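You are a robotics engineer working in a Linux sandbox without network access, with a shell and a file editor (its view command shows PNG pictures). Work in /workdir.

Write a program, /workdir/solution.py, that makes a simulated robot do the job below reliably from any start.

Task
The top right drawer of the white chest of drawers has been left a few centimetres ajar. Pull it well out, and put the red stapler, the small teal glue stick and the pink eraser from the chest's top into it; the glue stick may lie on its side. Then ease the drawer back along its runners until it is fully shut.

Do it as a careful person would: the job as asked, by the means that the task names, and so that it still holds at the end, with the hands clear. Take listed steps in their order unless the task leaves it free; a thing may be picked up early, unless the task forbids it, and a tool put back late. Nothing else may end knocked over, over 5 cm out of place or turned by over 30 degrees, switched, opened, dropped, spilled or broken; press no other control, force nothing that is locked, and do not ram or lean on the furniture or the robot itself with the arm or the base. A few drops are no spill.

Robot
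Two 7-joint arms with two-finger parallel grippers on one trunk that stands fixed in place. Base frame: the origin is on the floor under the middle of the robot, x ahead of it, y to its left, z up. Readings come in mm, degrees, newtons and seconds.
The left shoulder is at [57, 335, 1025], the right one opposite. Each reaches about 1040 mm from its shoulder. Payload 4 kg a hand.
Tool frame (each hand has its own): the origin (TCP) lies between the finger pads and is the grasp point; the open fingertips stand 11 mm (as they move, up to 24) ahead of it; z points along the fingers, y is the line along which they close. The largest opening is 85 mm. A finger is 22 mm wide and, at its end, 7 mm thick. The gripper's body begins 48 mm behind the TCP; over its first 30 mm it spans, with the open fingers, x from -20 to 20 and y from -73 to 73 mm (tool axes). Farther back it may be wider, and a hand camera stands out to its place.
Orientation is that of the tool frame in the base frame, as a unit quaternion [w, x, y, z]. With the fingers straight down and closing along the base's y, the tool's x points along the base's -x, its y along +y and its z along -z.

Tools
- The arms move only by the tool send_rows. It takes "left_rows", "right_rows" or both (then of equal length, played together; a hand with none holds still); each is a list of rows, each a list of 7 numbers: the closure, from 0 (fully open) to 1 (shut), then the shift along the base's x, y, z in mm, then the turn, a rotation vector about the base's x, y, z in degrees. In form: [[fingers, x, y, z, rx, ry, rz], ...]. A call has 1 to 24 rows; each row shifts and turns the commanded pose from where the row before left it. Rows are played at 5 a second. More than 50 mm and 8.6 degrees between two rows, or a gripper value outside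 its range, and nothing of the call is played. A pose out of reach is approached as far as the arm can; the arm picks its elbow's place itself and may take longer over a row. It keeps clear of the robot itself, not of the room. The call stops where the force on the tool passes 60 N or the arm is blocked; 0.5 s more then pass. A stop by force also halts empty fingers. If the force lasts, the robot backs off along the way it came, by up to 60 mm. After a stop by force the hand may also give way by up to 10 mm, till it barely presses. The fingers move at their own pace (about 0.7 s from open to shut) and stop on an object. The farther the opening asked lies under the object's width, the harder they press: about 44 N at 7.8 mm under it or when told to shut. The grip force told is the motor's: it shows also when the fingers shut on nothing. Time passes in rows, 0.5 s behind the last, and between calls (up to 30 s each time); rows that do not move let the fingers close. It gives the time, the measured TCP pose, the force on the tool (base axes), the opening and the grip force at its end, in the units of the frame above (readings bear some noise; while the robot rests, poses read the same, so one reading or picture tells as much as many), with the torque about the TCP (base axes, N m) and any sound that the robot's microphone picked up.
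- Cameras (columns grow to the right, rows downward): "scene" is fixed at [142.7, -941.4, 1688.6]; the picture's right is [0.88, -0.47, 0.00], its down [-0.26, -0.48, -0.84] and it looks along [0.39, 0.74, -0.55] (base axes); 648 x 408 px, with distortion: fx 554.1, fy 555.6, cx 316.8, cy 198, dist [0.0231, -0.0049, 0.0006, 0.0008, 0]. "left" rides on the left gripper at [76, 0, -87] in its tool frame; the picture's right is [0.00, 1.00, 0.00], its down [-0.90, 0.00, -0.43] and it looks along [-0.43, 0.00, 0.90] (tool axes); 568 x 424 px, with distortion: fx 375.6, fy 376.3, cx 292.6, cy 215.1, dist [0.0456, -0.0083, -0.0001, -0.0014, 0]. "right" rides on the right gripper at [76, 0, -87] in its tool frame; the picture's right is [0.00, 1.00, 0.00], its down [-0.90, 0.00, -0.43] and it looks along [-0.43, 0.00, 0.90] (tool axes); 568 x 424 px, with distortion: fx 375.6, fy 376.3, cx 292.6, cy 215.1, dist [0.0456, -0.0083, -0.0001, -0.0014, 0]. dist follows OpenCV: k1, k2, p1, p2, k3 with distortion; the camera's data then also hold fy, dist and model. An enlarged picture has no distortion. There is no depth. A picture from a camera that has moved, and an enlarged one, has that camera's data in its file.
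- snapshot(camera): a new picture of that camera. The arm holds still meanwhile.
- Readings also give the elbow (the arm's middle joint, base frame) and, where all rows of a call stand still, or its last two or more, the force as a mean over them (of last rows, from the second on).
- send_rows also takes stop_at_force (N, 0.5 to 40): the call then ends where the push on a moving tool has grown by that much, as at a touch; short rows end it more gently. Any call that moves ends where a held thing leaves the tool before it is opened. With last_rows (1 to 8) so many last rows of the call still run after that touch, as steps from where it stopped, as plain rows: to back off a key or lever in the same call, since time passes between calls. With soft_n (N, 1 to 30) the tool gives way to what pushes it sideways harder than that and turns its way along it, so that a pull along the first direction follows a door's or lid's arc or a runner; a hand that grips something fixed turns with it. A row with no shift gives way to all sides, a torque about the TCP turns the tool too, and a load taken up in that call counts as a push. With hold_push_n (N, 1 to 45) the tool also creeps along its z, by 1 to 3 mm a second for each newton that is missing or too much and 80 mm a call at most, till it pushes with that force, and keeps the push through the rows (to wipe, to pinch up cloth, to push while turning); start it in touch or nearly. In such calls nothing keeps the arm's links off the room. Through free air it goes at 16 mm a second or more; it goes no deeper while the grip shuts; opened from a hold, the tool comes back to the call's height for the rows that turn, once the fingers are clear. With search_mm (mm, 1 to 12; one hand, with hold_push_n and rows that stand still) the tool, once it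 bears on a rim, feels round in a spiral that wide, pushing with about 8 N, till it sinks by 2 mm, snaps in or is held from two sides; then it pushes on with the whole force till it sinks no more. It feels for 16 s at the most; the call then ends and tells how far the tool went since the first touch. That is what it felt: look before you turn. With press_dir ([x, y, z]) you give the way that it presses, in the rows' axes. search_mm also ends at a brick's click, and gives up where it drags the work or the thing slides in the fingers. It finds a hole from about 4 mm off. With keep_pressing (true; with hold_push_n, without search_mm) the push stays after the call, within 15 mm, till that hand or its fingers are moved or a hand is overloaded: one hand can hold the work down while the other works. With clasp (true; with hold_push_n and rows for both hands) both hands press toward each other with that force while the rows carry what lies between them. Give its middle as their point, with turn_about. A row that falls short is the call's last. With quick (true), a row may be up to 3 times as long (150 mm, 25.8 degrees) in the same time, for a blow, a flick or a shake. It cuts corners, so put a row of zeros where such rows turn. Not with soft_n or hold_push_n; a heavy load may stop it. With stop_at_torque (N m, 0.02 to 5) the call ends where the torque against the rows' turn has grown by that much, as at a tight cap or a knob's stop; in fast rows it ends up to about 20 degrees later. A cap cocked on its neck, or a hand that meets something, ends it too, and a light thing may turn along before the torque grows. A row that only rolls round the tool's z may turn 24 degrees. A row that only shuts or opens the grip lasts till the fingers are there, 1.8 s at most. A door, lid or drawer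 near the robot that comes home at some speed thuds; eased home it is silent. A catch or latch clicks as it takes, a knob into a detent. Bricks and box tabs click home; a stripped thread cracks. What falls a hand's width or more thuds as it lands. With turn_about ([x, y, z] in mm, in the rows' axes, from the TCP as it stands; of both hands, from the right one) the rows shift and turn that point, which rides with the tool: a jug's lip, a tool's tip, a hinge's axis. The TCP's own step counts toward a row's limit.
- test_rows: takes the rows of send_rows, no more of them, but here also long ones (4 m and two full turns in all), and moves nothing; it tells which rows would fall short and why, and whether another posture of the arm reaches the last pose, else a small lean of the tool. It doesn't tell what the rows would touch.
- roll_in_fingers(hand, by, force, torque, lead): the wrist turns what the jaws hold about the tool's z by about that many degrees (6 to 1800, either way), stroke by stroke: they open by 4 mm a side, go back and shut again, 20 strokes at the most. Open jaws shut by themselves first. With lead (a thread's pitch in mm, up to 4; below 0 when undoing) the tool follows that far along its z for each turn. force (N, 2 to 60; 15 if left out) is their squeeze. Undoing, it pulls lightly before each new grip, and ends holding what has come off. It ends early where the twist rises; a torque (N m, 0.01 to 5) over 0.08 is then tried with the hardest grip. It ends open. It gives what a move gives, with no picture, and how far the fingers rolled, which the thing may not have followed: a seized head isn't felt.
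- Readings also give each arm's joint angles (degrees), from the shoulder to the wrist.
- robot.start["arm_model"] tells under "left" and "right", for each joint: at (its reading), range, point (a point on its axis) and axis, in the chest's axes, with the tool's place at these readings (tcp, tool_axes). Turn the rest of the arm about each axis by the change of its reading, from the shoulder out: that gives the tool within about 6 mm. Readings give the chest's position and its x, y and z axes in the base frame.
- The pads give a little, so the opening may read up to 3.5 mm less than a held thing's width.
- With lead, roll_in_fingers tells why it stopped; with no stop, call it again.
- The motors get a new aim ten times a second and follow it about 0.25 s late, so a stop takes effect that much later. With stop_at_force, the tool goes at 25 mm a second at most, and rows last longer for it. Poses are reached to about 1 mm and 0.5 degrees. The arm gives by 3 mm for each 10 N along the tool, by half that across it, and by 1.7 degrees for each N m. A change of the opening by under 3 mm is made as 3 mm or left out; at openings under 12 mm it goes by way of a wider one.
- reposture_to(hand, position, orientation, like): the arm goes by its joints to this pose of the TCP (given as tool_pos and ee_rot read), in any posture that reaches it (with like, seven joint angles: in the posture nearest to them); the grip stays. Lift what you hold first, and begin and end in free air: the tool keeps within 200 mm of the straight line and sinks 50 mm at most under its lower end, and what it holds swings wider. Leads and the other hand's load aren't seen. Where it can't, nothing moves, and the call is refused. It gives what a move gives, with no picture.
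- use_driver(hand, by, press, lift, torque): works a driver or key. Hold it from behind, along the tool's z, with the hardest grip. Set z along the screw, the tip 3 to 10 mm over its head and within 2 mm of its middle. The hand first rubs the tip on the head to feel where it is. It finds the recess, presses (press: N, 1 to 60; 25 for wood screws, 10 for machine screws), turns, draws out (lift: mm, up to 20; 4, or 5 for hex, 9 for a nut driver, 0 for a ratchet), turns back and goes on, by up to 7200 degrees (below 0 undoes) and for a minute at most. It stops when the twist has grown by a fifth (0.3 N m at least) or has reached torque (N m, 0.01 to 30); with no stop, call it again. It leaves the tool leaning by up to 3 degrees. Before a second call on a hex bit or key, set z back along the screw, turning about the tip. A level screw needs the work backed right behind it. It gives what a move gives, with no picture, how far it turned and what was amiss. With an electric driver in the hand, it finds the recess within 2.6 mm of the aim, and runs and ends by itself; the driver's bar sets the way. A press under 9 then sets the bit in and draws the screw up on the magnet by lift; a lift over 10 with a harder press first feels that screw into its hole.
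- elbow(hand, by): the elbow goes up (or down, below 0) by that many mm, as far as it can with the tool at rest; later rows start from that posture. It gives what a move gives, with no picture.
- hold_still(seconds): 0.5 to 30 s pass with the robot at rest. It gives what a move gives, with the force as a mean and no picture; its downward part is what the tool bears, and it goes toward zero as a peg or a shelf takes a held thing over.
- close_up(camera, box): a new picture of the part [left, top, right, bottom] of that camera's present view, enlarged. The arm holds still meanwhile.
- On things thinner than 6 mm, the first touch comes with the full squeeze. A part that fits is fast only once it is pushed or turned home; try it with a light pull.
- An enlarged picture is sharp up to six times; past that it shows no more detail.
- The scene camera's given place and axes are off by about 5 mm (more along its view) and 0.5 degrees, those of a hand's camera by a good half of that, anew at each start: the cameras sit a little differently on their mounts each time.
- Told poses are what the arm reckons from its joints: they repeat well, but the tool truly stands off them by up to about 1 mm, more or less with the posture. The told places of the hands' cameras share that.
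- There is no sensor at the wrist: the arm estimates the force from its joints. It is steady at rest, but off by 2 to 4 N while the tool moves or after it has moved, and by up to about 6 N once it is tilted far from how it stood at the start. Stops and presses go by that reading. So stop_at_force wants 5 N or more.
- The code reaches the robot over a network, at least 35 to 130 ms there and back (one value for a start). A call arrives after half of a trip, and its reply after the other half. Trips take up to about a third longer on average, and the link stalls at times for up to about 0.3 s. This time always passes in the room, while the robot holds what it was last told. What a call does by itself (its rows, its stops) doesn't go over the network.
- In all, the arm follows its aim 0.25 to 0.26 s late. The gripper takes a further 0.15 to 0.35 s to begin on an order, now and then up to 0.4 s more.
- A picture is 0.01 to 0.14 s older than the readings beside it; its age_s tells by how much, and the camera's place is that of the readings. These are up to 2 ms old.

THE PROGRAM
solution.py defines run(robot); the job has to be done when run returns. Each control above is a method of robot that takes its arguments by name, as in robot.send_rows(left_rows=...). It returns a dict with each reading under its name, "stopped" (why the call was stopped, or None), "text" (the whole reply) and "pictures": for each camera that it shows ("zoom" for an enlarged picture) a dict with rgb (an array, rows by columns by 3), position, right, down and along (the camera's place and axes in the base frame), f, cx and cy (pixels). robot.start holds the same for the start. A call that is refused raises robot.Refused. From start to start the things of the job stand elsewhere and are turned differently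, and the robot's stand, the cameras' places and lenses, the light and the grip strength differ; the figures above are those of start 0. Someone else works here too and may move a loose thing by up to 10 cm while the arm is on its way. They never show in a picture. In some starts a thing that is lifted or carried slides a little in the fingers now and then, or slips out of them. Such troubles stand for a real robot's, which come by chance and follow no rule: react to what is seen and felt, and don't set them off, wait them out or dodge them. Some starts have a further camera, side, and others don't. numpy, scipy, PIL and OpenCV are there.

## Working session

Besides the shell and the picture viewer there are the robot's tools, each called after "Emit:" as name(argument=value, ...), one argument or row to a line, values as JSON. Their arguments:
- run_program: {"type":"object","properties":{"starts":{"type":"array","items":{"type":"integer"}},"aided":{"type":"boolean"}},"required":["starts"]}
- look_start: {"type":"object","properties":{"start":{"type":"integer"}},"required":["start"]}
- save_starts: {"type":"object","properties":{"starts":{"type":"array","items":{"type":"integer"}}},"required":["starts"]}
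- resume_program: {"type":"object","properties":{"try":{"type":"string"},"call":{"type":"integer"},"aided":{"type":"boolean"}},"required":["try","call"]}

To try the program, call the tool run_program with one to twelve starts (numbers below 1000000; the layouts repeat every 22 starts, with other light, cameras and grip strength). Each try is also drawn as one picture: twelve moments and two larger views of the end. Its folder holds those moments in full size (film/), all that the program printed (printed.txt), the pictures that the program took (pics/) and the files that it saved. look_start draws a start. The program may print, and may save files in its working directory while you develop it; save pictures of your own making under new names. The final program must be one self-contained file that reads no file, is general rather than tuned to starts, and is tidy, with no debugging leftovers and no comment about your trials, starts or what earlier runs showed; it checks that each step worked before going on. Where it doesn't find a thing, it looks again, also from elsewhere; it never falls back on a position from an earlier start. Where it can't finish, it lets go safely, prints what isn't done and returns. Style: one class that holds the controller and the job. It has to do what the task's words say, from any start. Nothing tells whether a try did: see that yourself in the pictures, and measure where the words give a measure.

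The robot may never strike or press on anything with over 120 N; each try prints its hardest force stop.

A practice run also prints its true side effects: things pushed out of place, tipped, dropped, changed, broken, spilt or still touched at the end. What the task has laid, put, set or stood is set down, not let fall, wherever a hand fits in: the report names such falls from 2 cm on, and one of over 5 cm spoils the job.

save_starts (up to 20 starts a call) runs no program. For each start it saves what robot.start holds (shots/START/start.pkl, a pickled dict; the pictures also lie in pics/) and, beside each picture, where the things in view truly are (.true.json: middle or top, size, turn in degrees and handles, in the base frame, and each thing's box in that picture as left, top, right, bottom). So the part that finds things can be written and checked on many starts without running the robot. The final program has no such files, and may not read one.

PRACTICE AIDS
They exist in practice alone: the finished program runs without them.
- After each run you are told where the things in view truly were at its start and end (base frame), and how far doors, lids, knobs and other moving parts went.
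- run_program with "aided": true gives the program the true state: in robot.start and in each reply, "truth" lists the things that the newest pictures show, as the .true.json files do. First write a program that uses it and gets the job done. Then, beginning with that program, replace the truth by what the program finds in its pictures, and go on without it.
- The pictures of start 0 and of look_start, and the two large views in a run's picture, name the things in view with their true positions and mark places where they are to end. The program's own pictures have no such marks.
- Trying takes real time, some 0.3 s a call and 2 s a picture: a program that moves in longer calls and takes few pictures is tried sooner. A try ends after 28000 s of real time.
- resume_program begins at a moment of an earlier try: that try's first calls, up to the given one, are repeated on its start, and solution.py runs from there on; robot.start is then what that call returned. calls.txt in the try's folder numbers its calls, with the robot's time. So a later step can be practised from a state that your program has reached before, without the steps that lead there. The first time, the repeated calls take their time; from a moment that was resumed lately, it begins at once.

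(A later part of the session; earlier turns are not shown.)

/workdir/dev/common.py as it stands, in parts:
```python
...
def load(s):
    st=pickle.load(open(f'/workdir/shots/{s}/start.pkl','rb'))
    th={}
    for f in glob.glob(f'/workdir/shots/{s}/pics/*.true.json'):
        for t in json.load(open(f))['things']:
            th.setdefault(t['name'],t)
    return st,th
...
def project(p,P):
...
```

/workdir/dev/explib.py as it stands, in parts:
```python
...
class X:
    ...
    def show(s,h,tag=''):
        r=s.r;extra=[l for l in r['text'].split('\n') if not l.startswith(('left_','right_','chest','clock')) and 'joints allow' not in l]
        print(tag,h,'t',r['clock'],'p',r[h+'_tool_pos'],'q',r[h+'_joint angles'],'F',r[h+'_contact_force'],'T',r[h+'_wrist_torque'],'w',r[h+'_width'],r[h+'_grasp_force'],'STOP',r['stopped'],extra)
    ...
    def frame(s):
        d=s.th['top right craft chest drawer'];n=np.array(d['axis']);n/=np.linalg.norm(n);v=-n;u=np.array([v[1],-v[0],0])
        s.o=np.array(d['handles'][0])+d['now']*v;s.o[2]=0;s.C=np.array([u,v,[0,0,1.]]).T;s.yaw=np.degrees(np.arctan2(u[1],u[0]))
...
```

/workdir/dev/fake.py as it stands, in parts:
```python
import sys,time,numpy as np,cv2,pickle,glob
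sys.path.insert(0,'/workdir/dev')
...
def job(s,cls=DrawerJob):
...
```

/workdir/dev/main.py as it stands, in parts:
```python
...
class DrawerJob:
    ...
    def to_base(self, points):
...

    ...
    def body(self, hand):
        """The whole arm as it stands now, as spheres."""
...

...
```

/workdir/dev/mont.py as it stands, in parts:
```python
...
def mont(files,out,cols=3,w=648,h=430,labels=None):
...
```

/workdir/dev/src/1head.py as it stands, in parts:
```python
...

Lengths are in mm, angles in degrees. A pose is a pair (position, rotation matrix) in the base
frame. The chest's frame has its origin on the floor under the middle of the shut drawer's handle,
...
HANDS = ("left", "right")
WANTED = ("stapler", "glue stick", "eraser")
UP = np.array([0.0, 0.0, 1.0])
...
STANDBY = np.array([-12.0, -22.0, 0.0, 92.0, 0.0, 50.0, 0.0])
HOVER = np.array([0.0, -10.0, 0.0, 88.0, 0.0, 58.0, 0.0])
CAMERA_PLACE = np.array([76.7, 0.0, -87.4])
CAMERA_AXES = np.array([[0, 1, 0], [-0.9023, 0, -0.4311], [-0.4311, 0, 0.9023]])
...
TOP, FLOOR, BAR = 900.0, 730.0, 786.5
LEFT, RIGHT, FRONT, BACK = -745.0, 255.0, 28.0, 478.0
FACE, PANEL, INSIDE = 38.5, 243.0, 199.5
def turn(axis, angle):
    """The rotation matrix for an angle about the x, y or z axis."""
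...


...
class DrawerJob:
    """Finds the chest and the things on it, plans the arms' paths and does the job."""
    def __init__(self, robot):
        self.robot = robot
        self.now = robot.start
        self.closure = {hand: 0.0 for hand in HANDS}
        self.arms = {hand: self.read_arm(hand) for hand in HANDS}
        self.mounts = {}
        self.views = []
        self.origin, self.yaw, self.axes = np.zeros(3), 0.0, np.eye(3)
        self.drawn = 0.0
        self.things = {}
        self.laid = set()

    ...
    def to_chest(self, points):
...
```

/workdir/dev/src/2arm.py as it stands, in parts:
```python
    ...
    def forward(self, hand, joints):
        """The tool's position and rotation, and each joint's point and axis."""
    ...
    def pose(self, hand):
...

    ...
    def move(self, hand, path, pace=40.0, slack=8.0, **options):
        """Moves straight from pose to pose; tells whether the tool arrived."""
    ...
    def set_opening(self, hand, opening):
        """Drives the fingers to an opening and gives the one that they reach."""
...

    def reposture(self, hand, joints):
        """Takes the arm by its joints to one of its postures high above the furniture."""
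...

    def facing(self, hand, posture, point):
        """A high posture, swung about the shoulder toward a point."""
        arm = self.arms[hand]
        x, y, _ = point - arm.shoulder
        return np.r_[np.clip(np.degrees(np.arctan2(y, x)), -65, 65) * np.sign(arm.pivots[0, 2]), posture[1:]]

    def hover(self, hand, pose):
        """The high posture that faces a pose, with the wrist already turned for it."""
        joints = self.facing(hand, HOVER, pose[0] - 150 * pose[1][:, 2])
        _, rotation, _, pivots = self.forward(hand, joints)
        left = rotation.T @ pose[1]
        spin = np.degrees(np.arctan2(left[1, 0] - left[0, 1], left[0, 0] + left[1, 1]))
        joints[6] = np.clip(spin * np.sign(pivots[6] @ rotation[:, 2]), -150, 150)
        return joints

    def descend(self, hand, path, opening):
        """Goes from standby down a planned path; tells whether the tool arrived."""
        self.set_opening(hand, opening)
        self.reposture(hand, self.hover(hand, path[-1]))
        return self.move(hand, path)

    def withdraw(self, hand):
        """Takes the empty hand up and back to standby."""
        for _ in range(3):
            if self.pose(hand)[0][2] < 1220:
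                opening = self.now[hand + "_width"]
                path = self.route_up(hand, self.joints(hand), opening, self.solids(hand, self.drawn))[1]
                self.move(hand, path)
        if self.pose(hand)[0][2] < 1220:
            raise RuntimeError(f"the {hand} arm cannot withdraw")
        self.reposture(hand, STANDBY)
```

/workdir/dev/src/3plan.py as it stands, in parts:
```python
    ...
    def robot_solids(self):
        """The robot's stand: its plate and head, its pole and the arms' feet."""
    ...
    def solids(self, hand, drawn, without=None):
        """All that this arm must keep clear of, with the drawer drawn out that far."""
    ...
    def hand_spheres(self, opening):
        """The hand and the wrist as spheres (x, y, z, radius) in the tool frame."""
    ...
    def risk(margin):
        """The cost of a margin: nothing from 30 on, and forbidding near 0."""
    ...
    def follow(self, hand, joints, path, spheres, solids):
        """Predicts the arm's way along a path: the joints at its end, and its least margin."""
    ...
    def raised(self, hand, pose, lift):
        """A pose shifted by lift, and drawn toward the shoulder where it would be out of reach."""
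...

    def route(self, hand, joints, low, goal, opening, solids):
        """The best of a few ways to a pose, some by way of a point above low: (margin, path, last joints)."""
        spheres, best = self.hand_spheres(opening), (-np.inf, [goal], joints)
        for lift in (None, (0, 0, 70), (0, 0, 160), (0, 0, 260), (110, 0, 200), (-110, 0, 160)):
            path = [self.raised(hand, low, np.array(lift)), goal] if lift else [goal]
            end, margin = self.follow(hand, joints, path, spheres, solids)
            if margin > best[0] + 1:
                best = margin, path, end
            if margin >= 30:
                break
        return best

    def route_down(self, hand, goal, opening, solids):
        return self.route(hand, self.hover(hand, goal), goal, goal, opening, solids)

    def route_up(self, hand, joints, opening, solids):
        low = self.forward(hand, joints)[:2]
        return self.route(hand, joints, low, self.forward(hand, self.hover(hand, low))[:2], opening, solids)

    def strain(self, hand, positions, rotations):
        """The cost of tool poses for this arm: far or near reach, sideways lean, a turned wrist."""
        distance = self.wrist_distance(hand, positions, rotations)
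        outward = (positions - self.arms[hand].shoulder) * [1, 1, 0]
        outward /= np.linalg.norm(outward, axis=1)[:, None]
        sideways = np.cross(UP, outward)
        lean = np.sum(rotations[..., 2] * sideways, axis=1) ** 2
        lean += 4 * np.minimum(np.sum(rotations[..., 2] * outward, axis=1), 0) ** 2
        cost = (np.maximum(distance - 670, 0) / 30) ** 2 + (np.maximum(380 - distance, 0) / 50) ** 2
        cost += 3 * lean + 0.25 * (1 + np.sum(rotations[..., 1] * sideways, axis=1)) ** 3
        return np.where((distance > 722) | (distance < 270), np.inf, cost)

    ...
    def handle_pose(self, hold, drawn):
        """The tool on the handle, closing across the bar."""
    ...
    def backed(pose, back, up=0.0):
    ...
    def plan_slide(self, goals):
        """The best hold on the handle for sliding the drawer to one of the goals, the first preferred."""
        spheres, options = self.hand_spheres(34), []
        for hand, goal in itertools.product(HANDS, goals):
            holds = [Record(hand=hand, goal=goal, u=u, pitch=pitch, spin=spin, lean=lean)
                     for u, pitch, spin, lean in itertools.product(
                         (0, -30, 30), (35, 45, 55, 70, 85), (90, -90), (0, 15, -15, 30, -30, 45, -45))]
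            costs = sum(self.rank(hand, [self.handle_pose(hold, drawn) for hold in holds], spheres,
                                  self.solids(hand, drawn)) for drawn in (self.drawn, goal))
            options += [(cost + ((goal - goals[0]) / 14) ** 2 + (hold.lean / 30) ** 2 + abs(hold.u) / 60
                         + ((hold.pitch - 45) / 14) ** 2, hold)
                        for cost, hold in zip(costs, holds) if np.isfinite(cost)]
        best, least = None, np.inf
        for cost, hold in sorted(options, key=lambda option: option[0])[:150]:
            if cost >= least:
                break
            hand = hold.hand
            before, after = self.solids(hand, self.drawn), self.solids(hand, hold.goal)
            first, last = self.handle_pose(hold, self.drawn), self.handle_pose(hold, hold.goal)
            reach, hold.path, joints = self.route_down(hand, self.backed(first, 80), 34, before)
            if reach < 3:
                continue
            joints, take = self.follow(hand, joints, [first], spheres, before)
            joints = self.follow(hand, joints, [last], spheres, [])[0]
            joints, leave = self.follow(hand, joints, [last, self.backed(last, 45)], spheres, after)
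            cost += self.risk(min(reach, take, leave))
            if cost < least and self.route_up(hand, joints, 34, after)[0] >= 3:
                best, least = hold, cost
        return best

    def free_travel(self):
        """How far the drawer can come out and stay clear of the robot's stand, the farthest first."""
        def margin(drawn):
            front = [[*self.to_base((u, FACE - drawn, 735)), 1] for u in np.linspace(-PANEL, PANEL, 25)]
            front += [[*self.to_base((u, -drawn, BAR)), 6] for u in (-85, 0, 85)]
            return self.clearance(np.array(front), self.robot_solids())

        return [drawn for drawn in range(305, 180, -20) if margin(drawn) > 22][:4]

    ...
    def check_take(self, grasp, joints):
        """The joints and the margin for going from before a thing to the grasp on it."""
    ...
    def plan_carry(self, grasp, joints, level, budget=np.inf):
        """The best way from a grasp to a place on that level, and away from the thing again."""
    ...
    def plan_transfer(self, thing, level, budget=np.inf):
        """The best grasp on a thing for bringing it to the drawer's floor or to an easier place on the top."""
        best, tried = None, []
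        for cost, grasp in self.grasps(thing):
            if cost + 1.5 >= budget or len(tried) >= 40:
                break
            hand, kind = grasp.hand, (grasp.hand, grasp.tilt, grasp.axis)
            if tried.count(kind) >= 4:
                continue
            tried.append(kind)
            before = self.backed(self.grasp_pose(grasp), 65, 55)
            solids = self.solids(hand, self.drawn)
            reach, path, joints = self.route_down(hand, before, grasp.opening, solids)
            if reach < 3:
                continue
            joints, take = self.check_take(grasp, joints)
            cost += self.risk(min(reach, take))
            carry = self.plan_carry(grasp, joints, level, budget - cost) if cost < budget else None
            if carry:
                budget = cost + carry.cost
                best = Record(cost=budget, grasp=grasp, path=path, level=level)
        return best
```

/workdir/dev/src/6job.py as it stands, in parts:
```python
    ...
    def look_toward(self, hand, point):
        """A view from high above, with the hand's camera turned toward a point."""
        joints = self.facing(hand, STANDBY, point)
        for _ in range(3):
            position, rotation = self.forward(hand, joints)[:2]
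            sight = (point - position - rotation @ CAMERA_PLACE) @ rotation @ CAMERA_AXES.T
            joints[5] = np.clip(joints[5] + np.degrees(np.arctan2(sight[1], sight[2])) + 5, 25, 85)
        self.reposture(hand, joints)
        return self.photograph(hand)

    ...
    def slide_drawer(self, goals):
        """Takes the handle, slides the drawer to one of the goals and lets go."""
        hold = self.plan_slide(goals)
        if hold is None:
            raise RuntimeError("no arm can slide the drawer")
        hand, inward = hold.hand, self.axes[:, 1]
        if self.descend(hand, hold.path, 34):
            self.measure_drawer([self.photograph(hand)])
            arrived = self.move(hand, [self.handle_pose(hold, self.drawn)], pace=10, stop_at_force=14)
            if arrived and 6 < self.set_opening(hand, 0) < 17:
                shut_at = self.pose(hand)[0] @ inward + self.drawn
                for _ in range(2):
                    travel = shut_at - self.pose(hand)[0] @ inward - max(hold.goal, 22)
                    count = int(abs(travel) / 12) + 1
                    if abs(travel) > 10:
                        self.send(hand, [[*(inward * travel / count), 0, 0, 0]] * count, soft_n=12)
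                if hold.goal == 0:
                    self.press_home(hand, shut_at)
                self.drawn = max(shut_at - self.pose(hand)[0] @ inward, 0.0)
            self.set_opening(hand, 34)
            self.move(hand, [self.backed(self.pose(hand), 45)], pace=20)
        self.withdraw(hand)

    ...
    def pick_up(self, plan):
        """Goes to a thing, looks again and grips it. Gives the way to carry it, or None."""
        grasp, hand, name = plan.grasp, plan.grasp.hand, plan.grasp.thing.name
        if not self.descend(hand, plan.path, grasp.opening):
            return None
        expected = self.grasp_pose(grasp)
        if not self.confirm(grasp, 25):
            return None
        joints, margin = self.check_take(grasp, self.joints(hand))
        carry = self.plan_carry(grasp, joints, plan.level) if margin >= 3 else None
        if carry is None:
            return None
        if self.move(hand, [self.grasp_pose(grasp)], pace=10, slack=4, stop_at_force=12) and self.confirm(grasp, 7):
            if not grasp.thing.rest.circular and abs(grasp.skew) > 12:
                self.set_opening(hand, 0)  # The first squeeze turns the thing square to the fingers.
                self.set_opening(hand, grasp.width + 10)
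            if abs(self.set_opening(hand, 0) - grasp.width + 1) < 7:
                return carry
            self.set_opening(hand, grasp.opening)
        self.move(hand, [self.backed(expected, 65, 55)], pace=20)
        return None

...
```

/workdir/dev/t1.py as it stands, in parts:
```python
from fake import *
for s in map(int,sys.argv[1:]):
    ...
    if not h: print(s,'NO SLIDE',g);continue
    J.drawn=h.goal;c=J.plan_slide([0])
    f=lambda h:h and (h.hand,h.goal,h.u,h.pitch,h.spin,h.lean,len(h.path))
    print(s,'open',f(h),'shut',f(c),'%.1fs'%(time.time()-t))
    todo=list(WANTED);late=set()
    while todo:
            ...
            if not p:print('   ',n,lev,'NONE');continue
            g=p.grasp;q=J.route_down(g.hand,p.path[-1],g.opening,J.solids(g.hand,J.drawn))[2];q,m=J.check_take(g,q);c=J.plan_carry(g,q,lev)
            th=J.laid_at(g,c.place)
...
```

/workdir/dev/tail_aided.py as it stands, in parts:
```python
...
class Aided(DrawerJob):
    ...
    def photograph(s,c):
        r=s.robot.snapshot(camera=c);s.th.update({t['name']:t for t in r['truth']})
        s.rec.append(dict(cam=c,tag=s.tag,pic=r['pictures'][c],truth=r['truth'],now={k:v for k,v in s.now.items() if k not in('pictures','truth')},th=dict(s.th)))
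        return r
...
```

```bash
cd /workdir/dev; python - <<'E'
p='src/1head.py';s=open(p).read()
s=s.replace("HOVER = np.array([0.0, -10.0, 0.0, 88.0, 0.0, 58.0, 0.0])\n","""# High postures with the elbow up, swung inward and swung outward.
HOVERS = np.array([[0, 6, 0, 70, 0, 68, 0], [55, 17, 80, 70, -30, 72, 20], [-55, 17, -80, 70, 30, 72, -20]], float)
""")
open(p,'w').write(s)
p='src/2arm.py';s=open(p).read()
s=s.replace('''        return np.r_[np.clip(np.degrees(np.arctan2(y, x)), -65, 65) * np.sign(arm.pivots[0, 2]), posture[1:]]''',
'''        swing = np.clip(np.degrees(np.arctan2(y, x)), -65, 65) * np.sign(arm.pivots[0, 2])
        return posture + swing * np.eye(7)[0]''')
s=s.replace('''    def hover(self, hand, pose):
        """The high posture that faces a pose, with the wrist already turned for it."""
        joints = self.facing(hand, HOVER,''','''    def hover(self, hand, posture, pose):
        """A high posture made to face a pose, with the wrist already turned for it."""
        joints = self.facing(hand, posture,''')
s=s.replace("joints[6] = np.clip(spin * np.sign","joints[6] = np.clip(joints[6] + spin * np.sign")
s=s.replace('''    def descend(self, hand, path, opening):
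        """Goes from standby down a planned path; tells whether the tool arrived."""
        self.set_opening(hand, opening)
        self.reposture(hand, self.hover(hand, path[-1]))
        return self.move(hand, path)''','''    def descend(self, hand, route, opening):
        """Goes from standby down a planned route; tells whether the tool arrived."""
        self.set_opening(hand, opening)
        self.reposture(hand, route.first)
        return self.move(hand, route.path)''')
s=s.replace("path = self.route_up(hand, self.joints(hand), opening, self.solids(hand, self.drawn))[1]\n                self.move(hand, path)","self.move(hand, self.route_up(hand, self.joints(hand), opening, self.solids(hand, self.drawn)).path)")
open(p,'w').write(s)
p='src/3plan.py';s=open(p).read()
a=s.index('    def route(');b=s.index('    def strain')
s=s[:a]+'''    def route(self, hand, joints, low, goal, opening, solids):
        """The best of a few ways from these joints to a goal: straight, or over a point above the low end."""
        spheres, best = self.hand_spheres(opening), None
        for lift in (None, (0, 0, 70), (0, 0, 160), (0, 0, 260), (110, 0, 200), (-110, 0, 160)):
            path = [self.raised(hand, low, np.array(lift)), goal] if lift else [goal]
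            last, margin = self.follow(hand, joints, path, spheres, solids)
            if best is None or margin > best.margin + 1:
                best = Record(margin=margin, path=path, first=joints, last=last)
            if margin >= 30:
                break
        return best

    def route_down(self, hand, posture, goal, opening, solids):
        return self.route(hand, self.hover(hand, posture, goal), goal, goal, opening, solids)

    def route_up(self, hand, joints, opening, solids):
        low = self.forward(hand, joints)[:2]
        high = self.forward(hand, self.hover(hand, HOVERS[0], low))[:2]
        return self.route(hand, joints, low, high, opening, solids)

'''+s[b:]
a=s.index('        best, least = None, np.inf');b=s.index('    def free_travel')
s=s[:a]+'''        best = Record(cost=np.inf)
        for (cost, hold), posture in itertools.product(sorted(options, key=lambda option: option[0])[:150], HOVERS):
            cost, hand = cost + (posture[0] != 0), hold.hand
            if cost >= best.cost:
                continue
            before, after = self.solids(hand, self.drawn), self.solids(hand, hold.goal)
            first, last = self.handle_pose(hold, self.drawn), self.handle_pose(hold, hold.goal)
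            route = self.route_down(hand, posture, self.backed(first, 70), 34, before)
            joints, take = self.follow(hand, route.last, [first], spheres, before)
            joints, slide = self.follow(hand, joints, [last], spheres, self.robot_solids())
            joints, leave = self.follow(hand, joints, [last, self.backed(last, 38)], spheres, after)
            margin = min(route.margin, take, slide, leave)
            if cost + self.risk(margin) < best.cost:
                cost += self.risk(min(margin, self.route_up(hand, joints, 34, after).margin))
                if cost < best.cost:
                    best = Record(cost=cost, hold=hold, route=route)
        return best if np.isfinite(best.cost) else None

'''+s[b:]
a=s.index("            reach, path, joints = self.route_down")
s=s[:a]+'''            for posture in HOVERS:
                route = self.route_down(hand, posture, before, grasp.opening, solids)
                joints, take = self.check_take(grasp, route.last)
                so_far = cost + (posture[0] != 0) + self.risk(min(route.margin, take))
                carry = self.plan_carry(grasp, joints, level, budget - so_far) if so_far + 1.5 < budget else None
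                if carry:
                    budget = so_far + carry.cost
                    best = Record(cost=budget, grasp=grasp, route=route, level=level)
                if np.isfinite(so_far) and route.margin > 25:
                    break
        return best

'''
open(p,'w').write(s)
p='src/6job.py';s=open(p).read()
s=s.replace("joints = self.facing(hand, STANDBY, point)","joints = self.facing(hand, STANDBY * [0, 1, 1, 1, 1, 1, 1], point)")
s=s.replace('''        hold = self.plan_slide(goals)
        if hold is None:''','''        plan = self.plan_slide(goals)
        if plan is None:''').replace("hand, inward = hold.hand, self.axes[:, 1]","hold, hand, inward = plan.hold, plan.hold.hand, self.axes[:, 1]").replace("hand, hold.path, 34","hand, plan.route, 34").replace("hand, plan.path, grasp","hand, plan.route, grasp").replace("self.pose(hand), 45)","self.pose(hand), 38)")
open(p,'w').write(s)
s=open('t1.py').read()
s=s.replace("J.drawn=h.goal","J.drawn=h.hold.goal").replace("(h.hand,h.goal,h.u,h.pitch,h.spin,h.lean,len(h.path))","'%.1f %s'%(h.cost,(h.hold.hand,h.hold.goal,h.hold.u,h.hold.pitch,h.hold.spin,h.hold.lean,len(h.route.path),int(h.route.first[2])))")
s=s.replace("q=J.route_down(g.hand,p.path[-1],g.opening,J.solids(g.hand,J.drawn))[2]","q=p.route.last")
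s=s.replace("    todo=list(WANTED)","    if os.environ.get('ONLY'):continue\n    todo=list(WANTED)").replace("from fake","import os\nfrom fake")
open('t1.py','w').write(s)
E
export OMP_NUM_THREADS=1 OPENBLAS_NUM_THREADS=1; ONLY=1 python t1.py 0 2 3 5 6 7 12 14 16 18 20 21 & (sleep 2; python t1.py 1 > o2.txt); wait; cat o2.txt
```

```text
0 open 3.3 ('left', 305, 0, 35, 90, 15, 1, 0) shut 7.8 ('right', 0, 30, 55, 90, -15, 1, 0) 6.0s
2 open 3.3 ('left', 305, 0, 35, 90, 15, 1, 0) shut 7.8 ('right', 0, 30, 55, 90, -15, 1, 0) 6.1s
3 open 1.4 ('right', 305, 0, 35, 90, 0, 1, 0) shut 5.4 ('right', 0, 0, 35, 90, 0, 1, 0) 2.0s
5 open 3.2 ('left', 305, -30, 35, 90, 0, 1, 0) shut 7.2 ('left', 0, -30, 35, 90, 0, 1, 0) 6.1s
6 open 2.2 ('right', 305, 30, 35, 90, 0, 1, 0) shut 6.2 ('right', 0, 30, 55, 90, 0, 1, 0) 3.5s
7 open 2.5 ('left', 305, 0, 35, 90, 0, 1, 0) shut 6.4 ('left', 0, 0, 45, 90, 0, 2, 0) 4.2s
12 open 1.6 ('right', 305, 0, 35, 90, 0, 1, 0) shut 5.4 ('right', 0, 30, 55, 90, 0, 1, 0) 1.3s
14 open 3.5 ('left', 305, 0, 35, 90, 15, 1, 0) shut 8.2 ('left', 0, -30, 35, 90, 0, 2, 0) 4.2s
16 open 1.6 ('right', 305, 0, 35, 90, 0, 1, 0) shut 5.4 ('right', 0, 30, 55, 90, 0, 1, 0) 1.3s
18 open 1.0 ('right', 305, 0, 45, 90, 0, 1, 0) shut 4.3 ('right', 0, 0, 55, 90, 0, 1, 0) 1.0s
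20 open 2.8 ('left', 305, 0, 35, 90, 0, 1, 0) shut 6.8 ('left', 0, 0, 35, 90, 0, 1, 0) 3.9s
21 open 3.2 ('left', 305, -30, 35, 90, 0, 1, 0) shut 7.2 ('left', 0, -30, 35, 90, 0, 1, 0) 4.5s
1 open 15.2 ('left', 245, -30, 35, 90, 45, 1, -80) shut 20.7 ('right', 0, -30, 35, -90, -45, 1, -80) 11.9s
    stapler 730.0 cost 7.1 carry 4.3 right x -15.0 tilt 24 axis 0 skew -8 open 79.5 m 24 h 35 2 -> [-67.  -36.9] 30 2.4s
    glue stick 730.0 cost 22.2 carry 11.9 left x 0 tilt 36 axis 0 skew 15 open 69 m 13 h 130 2 -> [ 40.  -76.8] 30 6.6s
    eraser 730.0 cost 8.2 carry 7.7 right x 0.0 tilt 0 axis 180 skew 0 open 64 m 44 h 35 2 -> [120.  -76.8] -45 4.7s
```

```bash
cd /workdir/dev; cat > c1.py <<'E'
from fake import *
from common import project
from mont import mont
import matplotlib;matplotlib.use('Agg');import matplotlib.pyplot as plt
pts={}
for f in sorted(glob.glob('../runs/00[78]_*/rec.pkl')):
    s=int(f.split('start')[1].split('/')[0]);J=job(s)
    for r in pickle.load(open(f,'rb')):
        if r['cam']=='scene':continue
        p=r['pic'];im=cv2.GaussianBlur(p['rgb'].astype(np.float32),(0,0),.8);g=im.mean(2);w=np.median(im[g>np.median(g)],0)
        L=np.log((im/w)+.05);tr={t['name']:t for t in r['truth']}
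        S={}
        for n,dz in(('stapler',42),('glue stick',35),('eraser',6),('hole punch',30)):
            if n in tr:S[n]=np.array(tr[n]['centre'])+[0,0,dz]
        if r['tag']=='survey':S['bottle']=J.to_base((-74,279,1048));S['top']=J.to_base((-600,350,900));S['floor']=J.to_base((-400,-200,0));S['drawer']=J.to_base((0,0,730))
        for n,P in S.items():
            u,v=project(p,P)[0].round().astype(int)
            if 3<u<565 and 3<v<260:
                x=L[v-1:v+2,u-1:u+2].reshape(-1,3).mean(0);pts.setdefault(n,[]).append([x[0]-x[1],x[2]-x[1],x.mean()])
for n,v in pts.items():print(n,len(v),np.percentile(v,[5,25,50,75,95],axis=0).T.round(2).tolist())
E
sed -i '/matplotlib/d' c1.py; python c1.py
python - <<'E'
import pickle,glob,cv2,numpy as np
from mont import mont
ims=[]
for f in sorted(glob.glob('/workdir/runs/008_*/rec.pkl')):
    R=[r for r in pickle.load(open(f,'rb')) if r['tag']=='survey'][:4];ims+=[r['pic']['rgb'][:,:,::-1] for r in R]
mont(ims,'m1.png',4,480,358)
E
```

```text
stapler 66 [[-0.0, 0.65, 0.69, 0.71, 0.73], [-0.06, -0.04, -0.03, -0.02, -0.0], [-0.72, -0.65, -0.61, -0.46, 0.06]]
glue stick 62 [[-0.63, -0.55, -0.51, -0.47, 0.0], [-0.01, 0.0, 0.01, 0.01, 0.02], [-0.66, -0.59, -0.52, -0.36, 0.06]]
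eraser 61 [[-0.0, 0.2, 0.24, 0.25, 0.27], [-0.0, 0.05, 0.06, 0.07, 0.07], [-0.12, -0.04, -0.0, 0.04, 0.08]]
top 23 [[-0.0, -0.0, 0.0, 0.0, 0.01], [-0.01, -0.01, -0.0, 0.0, 0.0], [0.04, 0.05, 0.05, 0.05, 0.07]]
drawer 39 [[-0.02, -0.01, -0.0, 0.01, 0.67], [-0.04, -0.02, -0.01, -0.01, 0.0], [-0.82, -0.19, -0.13, -0.05, 0.11]]
bottle 35 [[0.3, 0.31, 0.32, 0.33, 0.34], [0.55, 0.56, 0.57, 0.59, 0.61], [-0.7, -0.65, -0.63, -0.61, -0.55]]
hole punch 4 [[-0.0, 0.0, 0.02, 0.17, 0.51], [-0.03, -0.02, -0.01, -0.0, 0.0], [-0.88, -0.86, -0.66, -0.43, -0.33]]
floor 1 [[0.01, 0.01, 0.01, 0.01, 0.01], [-0.01, -0.01, -0.01, -0.01, -0.01], [-0.71, -0.71, -0.71, -0.71, -0.71]]
```

View /workdir/dev/m1.png

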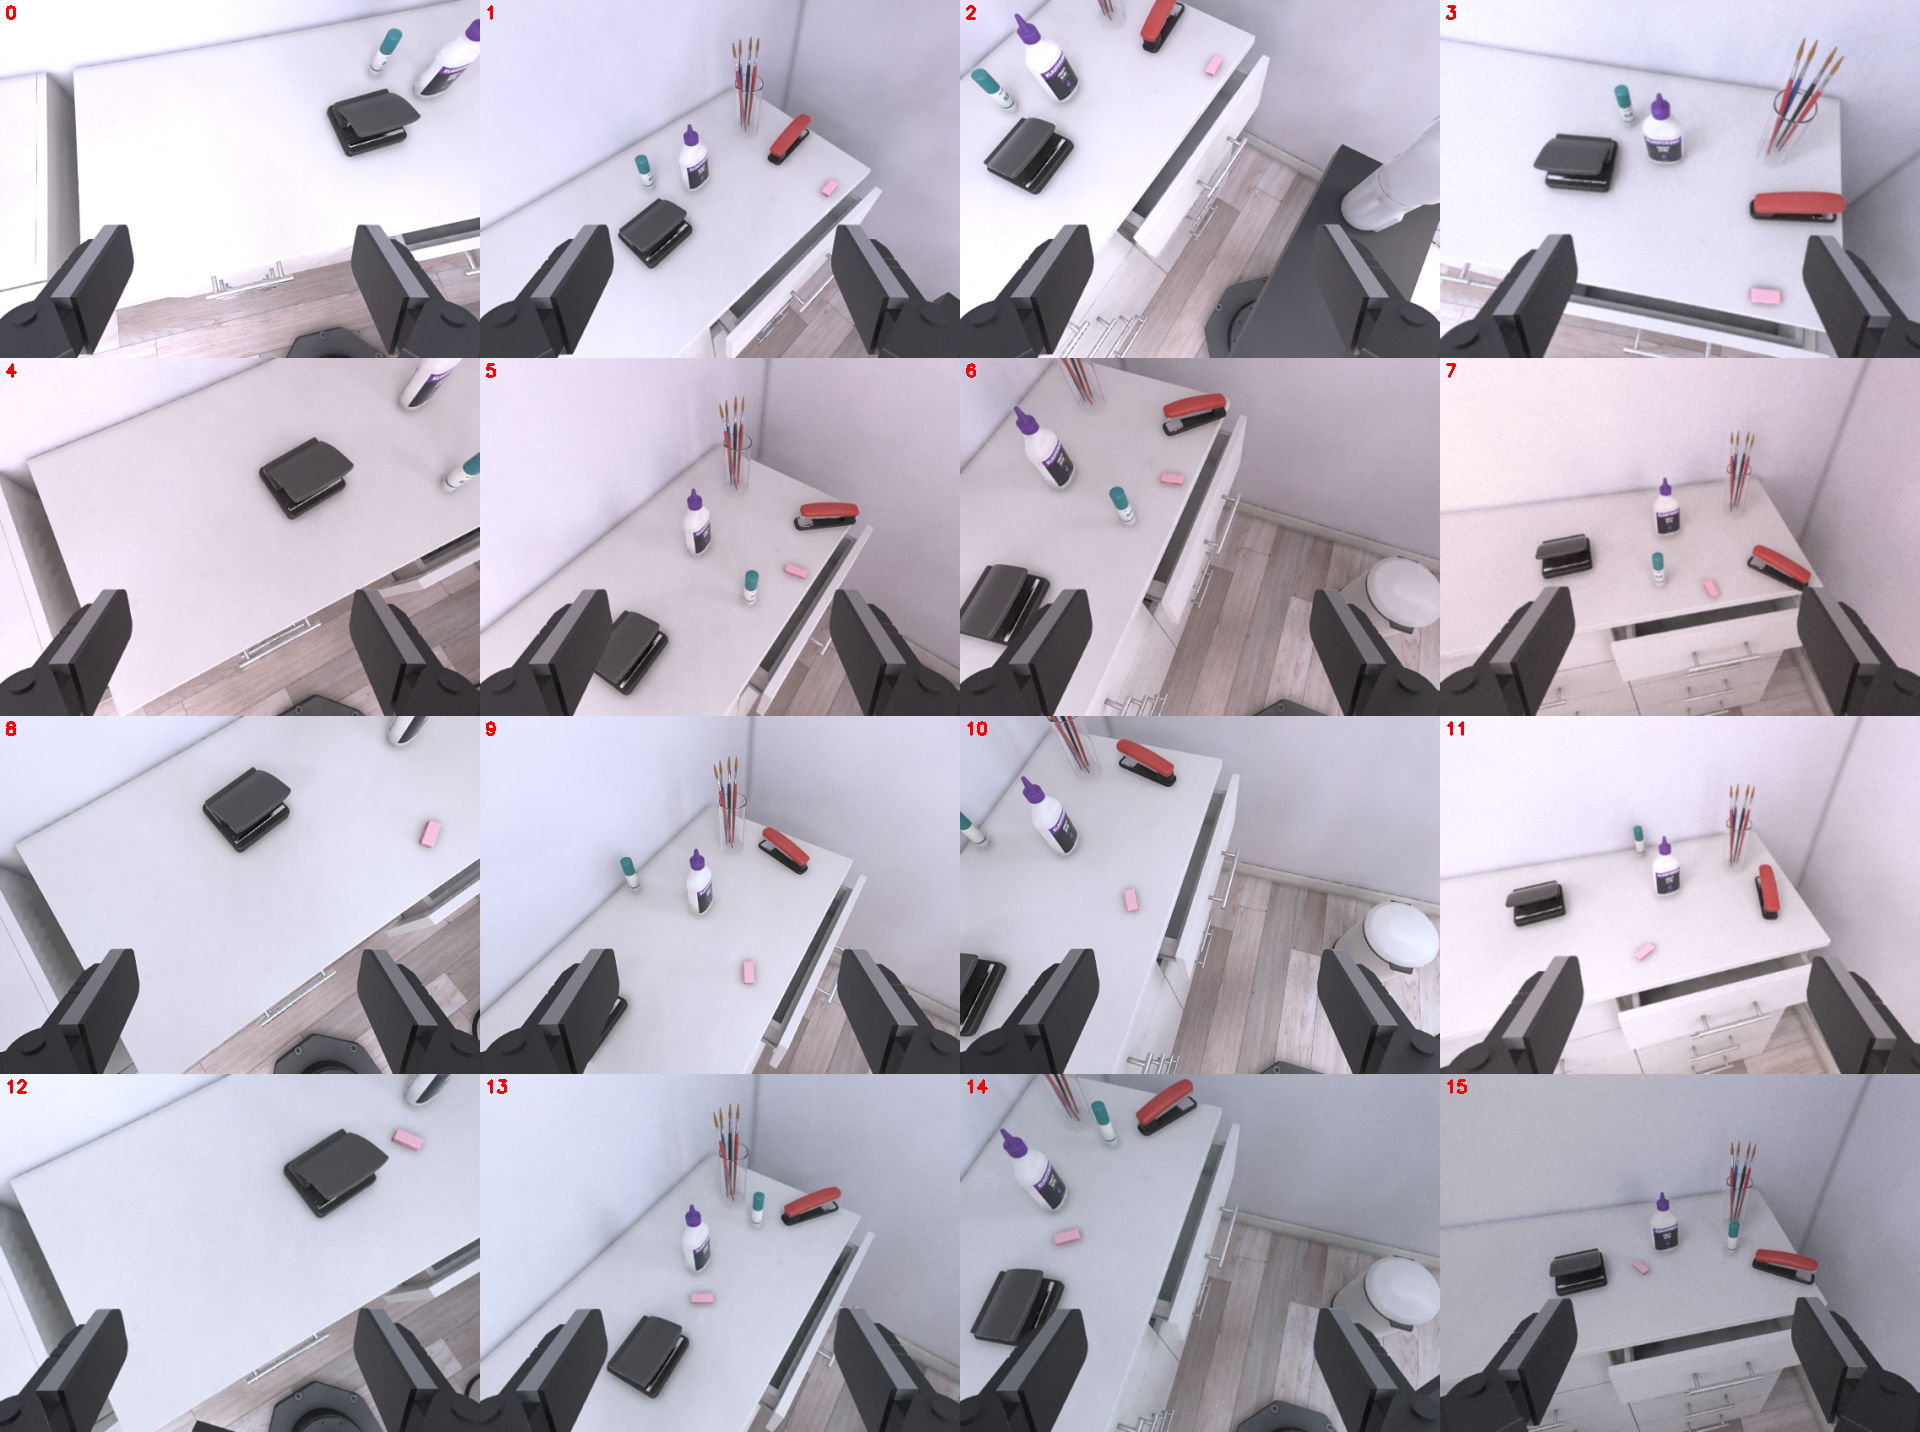

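```bash
cd /workdir/dev; cat > src/4see.py <<'E'
    # ---- Pictures ----

    def photograph(self, camera):
        return self.make_view(camera, self.robot.snapshot(camera=camera)["pictures"][camera])

    def make_view(self, camera, picture):
        """A picture with its camera, its colour masks, and the pixels that the robot leaves free."""
        rgb = cv2.GaussianBlur(picture["rgb"].astype(np.float32), (0, 0), 0.8)
        grey = rgb.mean(axis=2)
        light = np.log(rgb / np.median(rgb[grey >= np.median(grey)], axis=0) + 0.05)
        warm, cool, bright = light[..., 0] - light[..., 1], light[..., 2] - light[..., 1], light.mean(axis=2)
        red = (warm > 0.4) & (abs(cool) < 0.2)
        masks = {"red": red, "teal": (warm < -0.25) & (abs(cool) < 0.15), "purple": (cool > 0.28) & (warm > 0.1),
                 "pink": (warm > 0.11) & (cool > 0.012) & (cool < 0.6 * warm) & (bright > -0.8)
                 & (cv2.dilate(red.astype(np.uint8), np.ones((5, 5))) == 0),
                 "ochre": (cool < -0.16) & (warm > 0.08) & (warm < -1.5 * cool),
                 "dark": (bright < -0.55) & (abs(warm) < 0.12) & (abs(cool) < 0.12)}
        view = Record(camera=camera, shade=np.log(grey + 30), masks=masks, free=np.ones(grey.shape, np.uint8),
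                      position=np.array(picture["position"], float),
                      axes=np.array([picture[axis] for axis in ("right", "down", "along")], float),
                      focus=np.array([picture["f"], picture.get("fy", picture["f"])]),
                      centre=np.array([picture["cx"], picture["cy"]]),
                      lens=np.array(picture.get("dist", np.zeros(5)), float),
                      fingers=self.pose(camera) if camera in HANDS and self.now[camera + "_width"] > 84 else None)
        for hand in HANDS:
            spheres = self.body(hand)
            depths = (spheres[:, :3] - view.position) @ view.axes[2]
            pixels, ahead = self.project(view, spheres[:, :3])
            for pixel, radius, depth in zip(pixels[ahead], spheres[ahead, 3], depths[ahead]):
                if depth > 1.5 * radius:
                    size = int(view.focus[0] * (radius + 5) / depth)
                    cv2.circle(view.free, tuple(pixel.astype(int).tolist()), size, 0, -1)
        return view

    def camera_pose(self, view):
        """The camera's place and axes, corrected for how it sits on its mount."""
        mount = self.mounts[view.camera]
        return view.position + mount[:3] @ view.axes, cv2.Rodrigues(np.radians(mount[3:]))[0].T @ view.axes

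    def project(self, view, points):
        """The pixels of points, and which of the points lie ahead of the camera."""
        position, axes = self.camera_pose(view)
        seen = (points - position) @ axes.T
        flat = seen[:, :2] / np.maximum(seen[:, 2:], 1)
        square = np.sum(flat ** 2, axis=1, keepdims=True)
        ahead = (seen[:, 2] > 15) & (square[:, 0] < 4)
        flat, square = np.clip(flat, -3, 3), np.minimum(square, 2.5)
        k1, k2, p1, p2 = view.lens[:4]
        flat = flat * (1 + k1 * square + k2 * square ** 2 + 2 * flat @ [[p2], [p1]]) + square * [p2, p1]
        return flat * view.focus + view.centre, ahead

    def unproject(self, view, pixel, height):
        """The point at a height that a pixel shows."""
        position, axes = self.camera_pose(view)
        flat = cv2.undistortPoints(((pixel - view.centre) / view.focus).reshape(1, 1, 2), np.eye(3), view.lens)
        ray = np.r_[flat.ravel(), 1] @ axes
        return position + ray * (height - position[2]) / min(ray[2], -0.01)

    @staticmethod
    def sample(image, pixels):
        """An image's values at an array of pixels; 0 outside of it."""
        grid = pixels.astype(np.float32).reshape(len(pixels), -1, 2)
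        return cv2.remap(image, grid, None, cv2.INTER_LINEAR).reshape(pixels.shape[:-1])

    # ---- Finding the chest ----

    def set_chest(self, x, y, yaw, drawn):
        self.origin, self.yaw, self.axes, self.drawn = np.array([x, y, 0.0]), yaw, turn("z", yaw), drawn

    @staticmethod
    def pieces(edges, length):
        """Cuts edges (start, end, way to the bright side) into pieces: start, end and a point on that side."""
        found = []
        for start, end, bright in np.array(edges, float):
            cuts = np.linspace(start, end, max(round(np.linalg.norm(end - start) / length), 1) + 1)
            found += [(a, b, (a + b + bright) / 2) for a, b in zip(cuts, cuts[1:])]
        return np.array(found)

    def finger_edges(self):
        """The edges of the fully open fingers that the hand's camera sees, in the tool frame."""
        edges = [((10, 45.3, -24), (10, 45.3, 6), (0, 1, 0)), ((10, 50.6, -24), (10, 50.6, 0), (0, -1, 0)),
                 ((10, 45.1, -26.2), (10, 48.6, -26.2), (0, 0, 1)), ((9.5, 43.1, 9.2), (9.5, 48.1, 9.2), (0, 0, 1)),
                 ((-6, 42.6, 9.4), (7, 42.6, 9.4), (0, -1, 0)), ((-10, 42.6, -20), (-10, 42.6, 4), (-1, 0, 0))]
        return self.pieces(np.r_[edges, np.array(edges) * [1, -1, 1]], 7)

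    def chest_edges(self):
        """Edges of the top and of the shut drawer's panel in the chest's frame, and which of them slide."""
        low, back = TOP - 20, FACE + 18
        fixed = self.pieces([
            ((LEFT, FRONT, TOP), (RIGHT, FRONT, TOP), (0, 1, 0)), ((LEFT, FRONT, low), (RIGHT, FRONT, low), UP),
            ((LEFT, BACK, TOP), (RIGHT, BACK, TOP), (0, -1, 0)), ((LEFT, FRONT, TOP), (LEFT, BACK, TOP), (1, 0, 0)),
            ((RIGHT, FRONT, TOP), (RIGHT, BACK, TOP), (-1, 0, 0))], 35)
        sliding = self.pieces([
            ((-PANEL, back, 877), (PANEL, back, 877), (0, -1, 0)), ((-PANEL, FACE, 877), (PANEL, FACE, 877), (0, 1, 0)),
            ((PANEL, FACE, 700), (PANEL, FACE, 870), (-1, 0, 0)), ((-PANEL, FACE, 695), (PANEL, FACE, 695), UP)], 35)
        return np.r_[fixed, sliding], np.arange(len(fixed) + len(sliding)) >= len(fixed)

    def placed(self, edges, sliding):
        return self.to_base(edges - sliding[:, None, None] * [0, self.drawn, 0])

    def unhidden(self, view, points):
        """Which points neither the chest, nor the drawer's panel, nor the robot hides in a view."""
        pixels, visible = self.project(view, points)
        visible &= self.sample(view.free, pixels) > 0
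        points, face = self.to_chest(points), FACE - self.drawn
        sight = self.to_chest(view.position) - points + 1e-6
        for box in ((LEFT, RIGHT, FRONT, BACK, TOP - 20, TOP), (-PANEL, PANEL, face, face + 18, 695, 877),
                    (-211, 211, face, BACK, 715, 850)):
            low, high = (np.array(box[0::2]) + 0.5 - points) / sight, (np.array(box[1::2]) - 0.5 - points) / sight
            visible &= np.maximum(np.minimum(low, high).max(axis=1), 0) > np.maximum(low, high).min(axis=1)
        return visible

    def match(self, view, pieces, reach):
        """Seeks each piece within reach pixels: the pixel found, the edge's normal and its strength (0 to 1)."""
        start, end, bright = self.project(view, pieces.reshape(-1, 3))[0].reshape(-1, 3, 2).swapaxes(0, 1)
        middle, along = self.project(view, pieces[:, :2].mean(axis=1))[0], end - start
        normal = along[:, ::-1] * [-1, 1] / (np.linalg.norm(along, axis=1, keepdims=True) + 1e-9)
        normal *= np.sign(np.sum((bright - middle) * normal, axis=1, keepdims=True))
        shifts = np.arange(-reach - 1.5, reach + 1.6, 0.5)
        grid = (middle[:, None, None] + np.linspace(-0.4, 0.4, 7)[:, None, None] * along[:, None, None]
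                + shifts[:, None] * normal[:, None, None])
        profile = self.sample(view.shade, grid).mean(axis=1)
        rise, shifts = profile[:, 4:] - profile[:, :-4], shifts[2:-2]
        best = 1 + np.argmax((rise * (1 - 0.5 * (shifts / reach) ** 2))[:, 1:-1], axis=1)
        before, peak, after = (rise[np.arange(len(best)), best + step] for step in (-1, 0, 1))
        shift = shifts[best] + 0.5 * np.clip((before - after) / (2 * (before - 2 * peak + after) - 1e-9), -1, 1)
        inside = np.all((grid > 0) & (grid < np.array(view.shade.shape[::-1]) - 1), axis=(1, 2, 3))
        return middle + shift[:, None] * normal, normal, np.clip(peak / 0.12, 0, 1) * inside

    def adjust(self, views):
        """Fits the chest, the drawer and the cameras' mounts to the edges in the views.

        Gives the share of the chest's edges in view that are found where the fit puts them.
        """
        cameras = sorted({view.camera for view in views})
        spread = np.ravel([[2, 2, 3, 0.3, 0.3, 0.3] if c in HANDS else [5, 5, 8, 0.5, 0.5, 0.5] for c in cameras])
        (edges, sliding), fingers = self.chest_edges(), self.finger_edges()

        def apply(values):
            self.set_chest(*values[:4])
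            self.mounts.update(zip(cameras, values[4:].reshape(-1, 6)))

        def misses(values):
            apply(values)
            middles = self.placed(edges, sliding)[:, :2].mean(axis=1)
            terms = [values[4:] / spread, (values[:4] - guess) / [30, 30, 3, 30]]
            for view, points, chosen, (found, normal, strength), noise in matches:
                pixels = self.project(view, middles[chosen] if points is None else points)[0]
                terms.append(strength * np.sum((pixels - found) * normal, axis=1) / noise)
            return np.concatenate(terms)

        guess = np.r_[self.origin[:2], self.yaw, self.drawn]
        values = np.concatenate([guess] + [self.mounts[camera] for camera in cameras])
        for reach in (10, 7, 4, 3, 2):
            matches, placed = [], self.placed(edges, sliding)
            for view in views:
                chosen = self.unhidden(view, placed[:, :2].mean(axis=1))
                if chosen.any():
                    matches.append((view, None, chosen, self.match(view, placed[chosen], reach), 0.3 * reach))
                if view.fingers:
                    own = fingers @ view.fingers[1].T + view.fingers[0]
                    matches.append((view, own[:, :2].mean(axis=1), None, self.match(view, own, 2 * reach), 0.6 * reach))
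            values = least_squares(misses, values, loss="cauchy", max_nfev=15).x
            apply(values)
        return self.edge_support(views, self.placed(edges, sliding))

    def edge_support(self, views, pieces):
        """The mean strength of those of the edge pieces that are in view, right where they should be."""
        strengths = [np.zeros(10)]
        for view in views:
            chosen = self.unhidden(view, pieces[:, :2].mean(axis=1))
            if chosen.any():
                strengths.append(self.match(view, pieces[chosen], 0.5)[2])
        return np.concatenate(strengths).mean()

    def gap_guesses(self, views):
        """Places and turns of the chest at which the views show the long dark gap of the drawer."""
        xs, ys = np.arange(-200, 1400, 6.0), np.arange(-1100, 1100, 6.0)
        grid = np.dstack([*np.meshgrid(xs, ys), np.full((len(ys), len(xs)), 878.0)])
        total, count = 0.0, 0.5
        for view in views:
            pixels, ahead = self.project(view, grid.reshape(-1, 3))
            pixels = np.where(ahead[:, None], pixels, -9).reshape(len(ys), len(xs), 2)
            valid = self.sample(view.free, pixels)
            dark = cv2.morphologyEx(self.sample(view.shade, pixels) * valid, cv2.MORPH_BLACKHAT, np.ones((11, 11)))
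            total, count = total + np.minimum(dark, 0.7) * valid, count + valid
        darkness, peaks = (total / count).astype(np.float32), []
        x, y = np.meshgrid(*[np.arange(-55, 56) * 6.0] * 2)
        for yaw in np.arange(-90, 90, 1.5):
            u, v, _ = np.moveaxis(np.dstack([x, y, 0 * x]) @ turn("z", yaw), -1, 0)
            kernel = np.exp(-(v / 12) ** 2) * ((abs(u) < 225) - 0.7 * ((abs(u) > 245) & (abs(u) < 320)))
            score = cv2.filter2D(darkness, -1, kernel)
            rows, columns = np.nonzero((score == cv2.dilate(score, np.ones((15, 15)))) & (score > score.max() / 2))
            peaks += [(score[r, c], grid[r, c], yaw) for r, c in zip(rows, columns)]
        guesses = []
        for _, place, yaw in sorted(peaks, key=lambda peak: -peak[0]):
            if len(guesses) < 4 and all(np.linalg.norm(place - other) > 150 for other, _ in guesses):
                guesses.append((place, yaw + 180 * (turn("z", yaw)[:, 1] @ place < 0)))
        return [(*(place - turn("z", yaw)[:, 1] * (FRONT + FACE + 18 - drawn) / 2)[:2], yaw, drawn)
                for place, yaw in guesses for drawn in (45, 70)]

    def fit_chest(self, views, guesses):
        """Takes the best fit of the chest from several guesses, and gives its support."""
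        fits, mounts = [(0.0, (0.0, 0.0, 0.0, 0.0), self.mounts)], self.mounts
        for guess in guesses:
            self.mounts = dict(mounts)
            self.set_chest(*guess)
            fits.append((self.adjust(views), (*self.origin[:2], self.yaw, self.drawn), self.mounts))
        support, chest, self.mounts = max(fits, key=lambda fit: fit[0])
        self.set_chest(*chest)
        return support

    def measure_drawer(self, views, low, high):
        """Finds how far the drawer is out, within these bounds; keeps the old value if its edges do not show."""
        edges, sliding = self.chest_edges()
        scores = [(0.2, self.drawn)]
        for self.drawn in np.arange(max(low, 0), high, 1.0):
            scores.append((self.edge_support(views, self.placed(edges, sliding)[sliding]), self.drawn))
        self.drawn = max(scores)[1]

E
sed -i 's/        self.mounts = {}/        self.mounts = {camera: np.zeros(6) for camera in robot.start["pictures"]}/; /self.views = \[\]/d' src/1head.py
cat > v0.py <<'E'
from fake import *
from mont import mont
def runs(pat='*'):
    for f in sorted(glob.glob('/workdir/runs/%s/rec.pkl'%pat)):
        yield int(f.split('start')[1].split('/')[0]),pickle.load(open(f,'rb'))
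def mkview(J,r):
    J.now=r['now'];v=J.make_view(r['cam'],r['pic']);v.rgb=r['pic']['rgb'];return v
def err(J,T): return np.r_[T.to_chest(J.origin)[:2],(J.yaw-T.yaw+180)%360-180,J.drawn]
def overlay(J,v,k=1):
    im=v.rgb[:,:,::-1].copy();im[v.free==0]//=2;E,s=J.chest_edges();P=J.placed(E,s);ch=J.unhidden(v,P[:,:2].mean(1))
    im=cv2.resize(im,None,fx=k,fy=k)
    if ch.any():
        st=J.match(v,P[ch],.5)[2]
        for p,w in zip(P[ch],st):
            uv=J.project(v,np.linspace(p[0],p[1],5)[1:4])[0];cv2.polylines(im,[(((uv+.5)*k-.5)*16).astype(np.int32)],False,(0,int(200*w),int(255*(1-w))),1,cv2.LINE_AA,4)
    return im
E
cat > v1.py <<'E'
from v0 import *
np.set_printoptions(precision=2)
for s in range(22):
    T=job(s);st,th=load(s);J=DrawerJob(Record(start=st));t=time.time()
    V=[J.make_view(c,p) for c,p in st['pictures'].items()]
    G=J.gap_guesses(V);out=[]
    for g in G:
        J.mounts={c:np.zeros(6) for c in J.mounts};J.set_chest(*g);e0=err(J,T);sup=J.adjust(V);out.append((sup,e0,err(J,T)))
    k=int(np.argmax([o[0] for o in out]));bad=[o[0] for o in out if np.abs(o[2][:2]).max()>60]
    print(s,k,'sup %.2f'%out[k][0],out[k][1].round(),out[k][2].round(1),'bad %.2f'%max(bad+[0]),'%.1fs'%(time.time()-t))
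E
export OMP_NUM_THREADS=1 OPENBLAS_NUM_THREADS=1; python v1.py
```

```text
0 1 sup 0.54 [-11.   3.  -2.  70.] [ 4.  -2.9  0.  58.8] bad 0.34 4.4s
1 0 sup 0.70 [ 4. -5.  0. 45.] [ 4.3 -3.6  0.  58.6] bad 0.29 5.4s
2 0 sup 0.62 [-14.  -6.   0.  45.] [-1.5 -5.2 -0.1 58.9] bad 0.19 7.1s
3 0 sup 0.54 [-15.  -4.   0.  45.] [ 2.6 -2.2 -0.1 58.8] bad 0.25 5.5s
4 0 sup 0.74 [-14.  -5.   0.  45.] [ 6.2 -1.7  0.1 57.8] bad 0.64 5.0s
5 0 sup 0.60 [-11. -10.   0.  45.] [-1.9 -7.8 -0.3 58.9] bad 0.34 6.6s
6 0 sup 0.63 [-13.  -6.   0.  45.] [ 1.3 -3.6 -0.1 59.6] bad 0.29 5.6s
7 1 sup 0.49 [-86.   9.  -2.  70.] [-87.5  -4.8  -0.1  59.9] bad 0.49 3.9s
8 1 sup 0.59 [-15.  -1.   0.  70.] [-1.8 -8.9 -0.3 58.7] bad 0.14 5.4s
9 2 sup 0.62 [ 68. 709. -86.  45.] [ 72.2 714.1 -85.2  45.7] bad 0.62 5.3s
10 1 sup 0.53 [-10.   3.   0.  70.] [ 5.7 -4.3 -0.1 59.1] bad 0.34 5.4s
11 4 sup 0.55 [13.  2.  4. 45.] [ 2.9 -5.9 -0.  58.1] bad 0.23 5.2s
12 0 sup 0.58 [  3. -13.   0.  45.] [ 4.3 -1.8  0.  58.4] bad 0.30 5.3s
13 0 sup 0.55 [-1. -9.  0. 45.] [ 5.2 -6.8 -0.3 59.5] bad 0.37 4.9s
14 0 sup 0.67 [-15.  -7.   0.  45.] [ 0.2 -4.1 -0.1 58.8] bad 0.41 5.2s
15 1 sup 0.54 [-1.  3.  0. 70.] [ 7.4 -3.2  0.  58.7] bad 0.29 6.7s
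16 0 sup 0.66 [-18.  -9.   0.  45.] [ 6.5 -4.6 -0.1 59.4] bad 0.33 6.5s
17 0 sup 0.56 [-13.  -6.   0.  45.] [ 4.9 -2.6  0.1 59.1] bad 0.41 6.5s
18 1 sup 0.66 [10.  6.  0. 70.] [ 1.9 -1.9  0.1 58.1] bad 0.18 6.4s
19 1 sup 0.64 [-14.  -2.   0.  70.] [ 8.1 -4.9 -0.  58.7] bad 0.33 5.2s
20 0 sup 0.66 [-16.  -5.   0.  45.] [ 9.9 -5.8 -0.2 58.2] bad 0.17 6.3s
21 4 sup 0.68 [ -9. 900. -78.  45.] [ -5.9 897.4 -78.5  46.2] bad 0.68 4.2s
```

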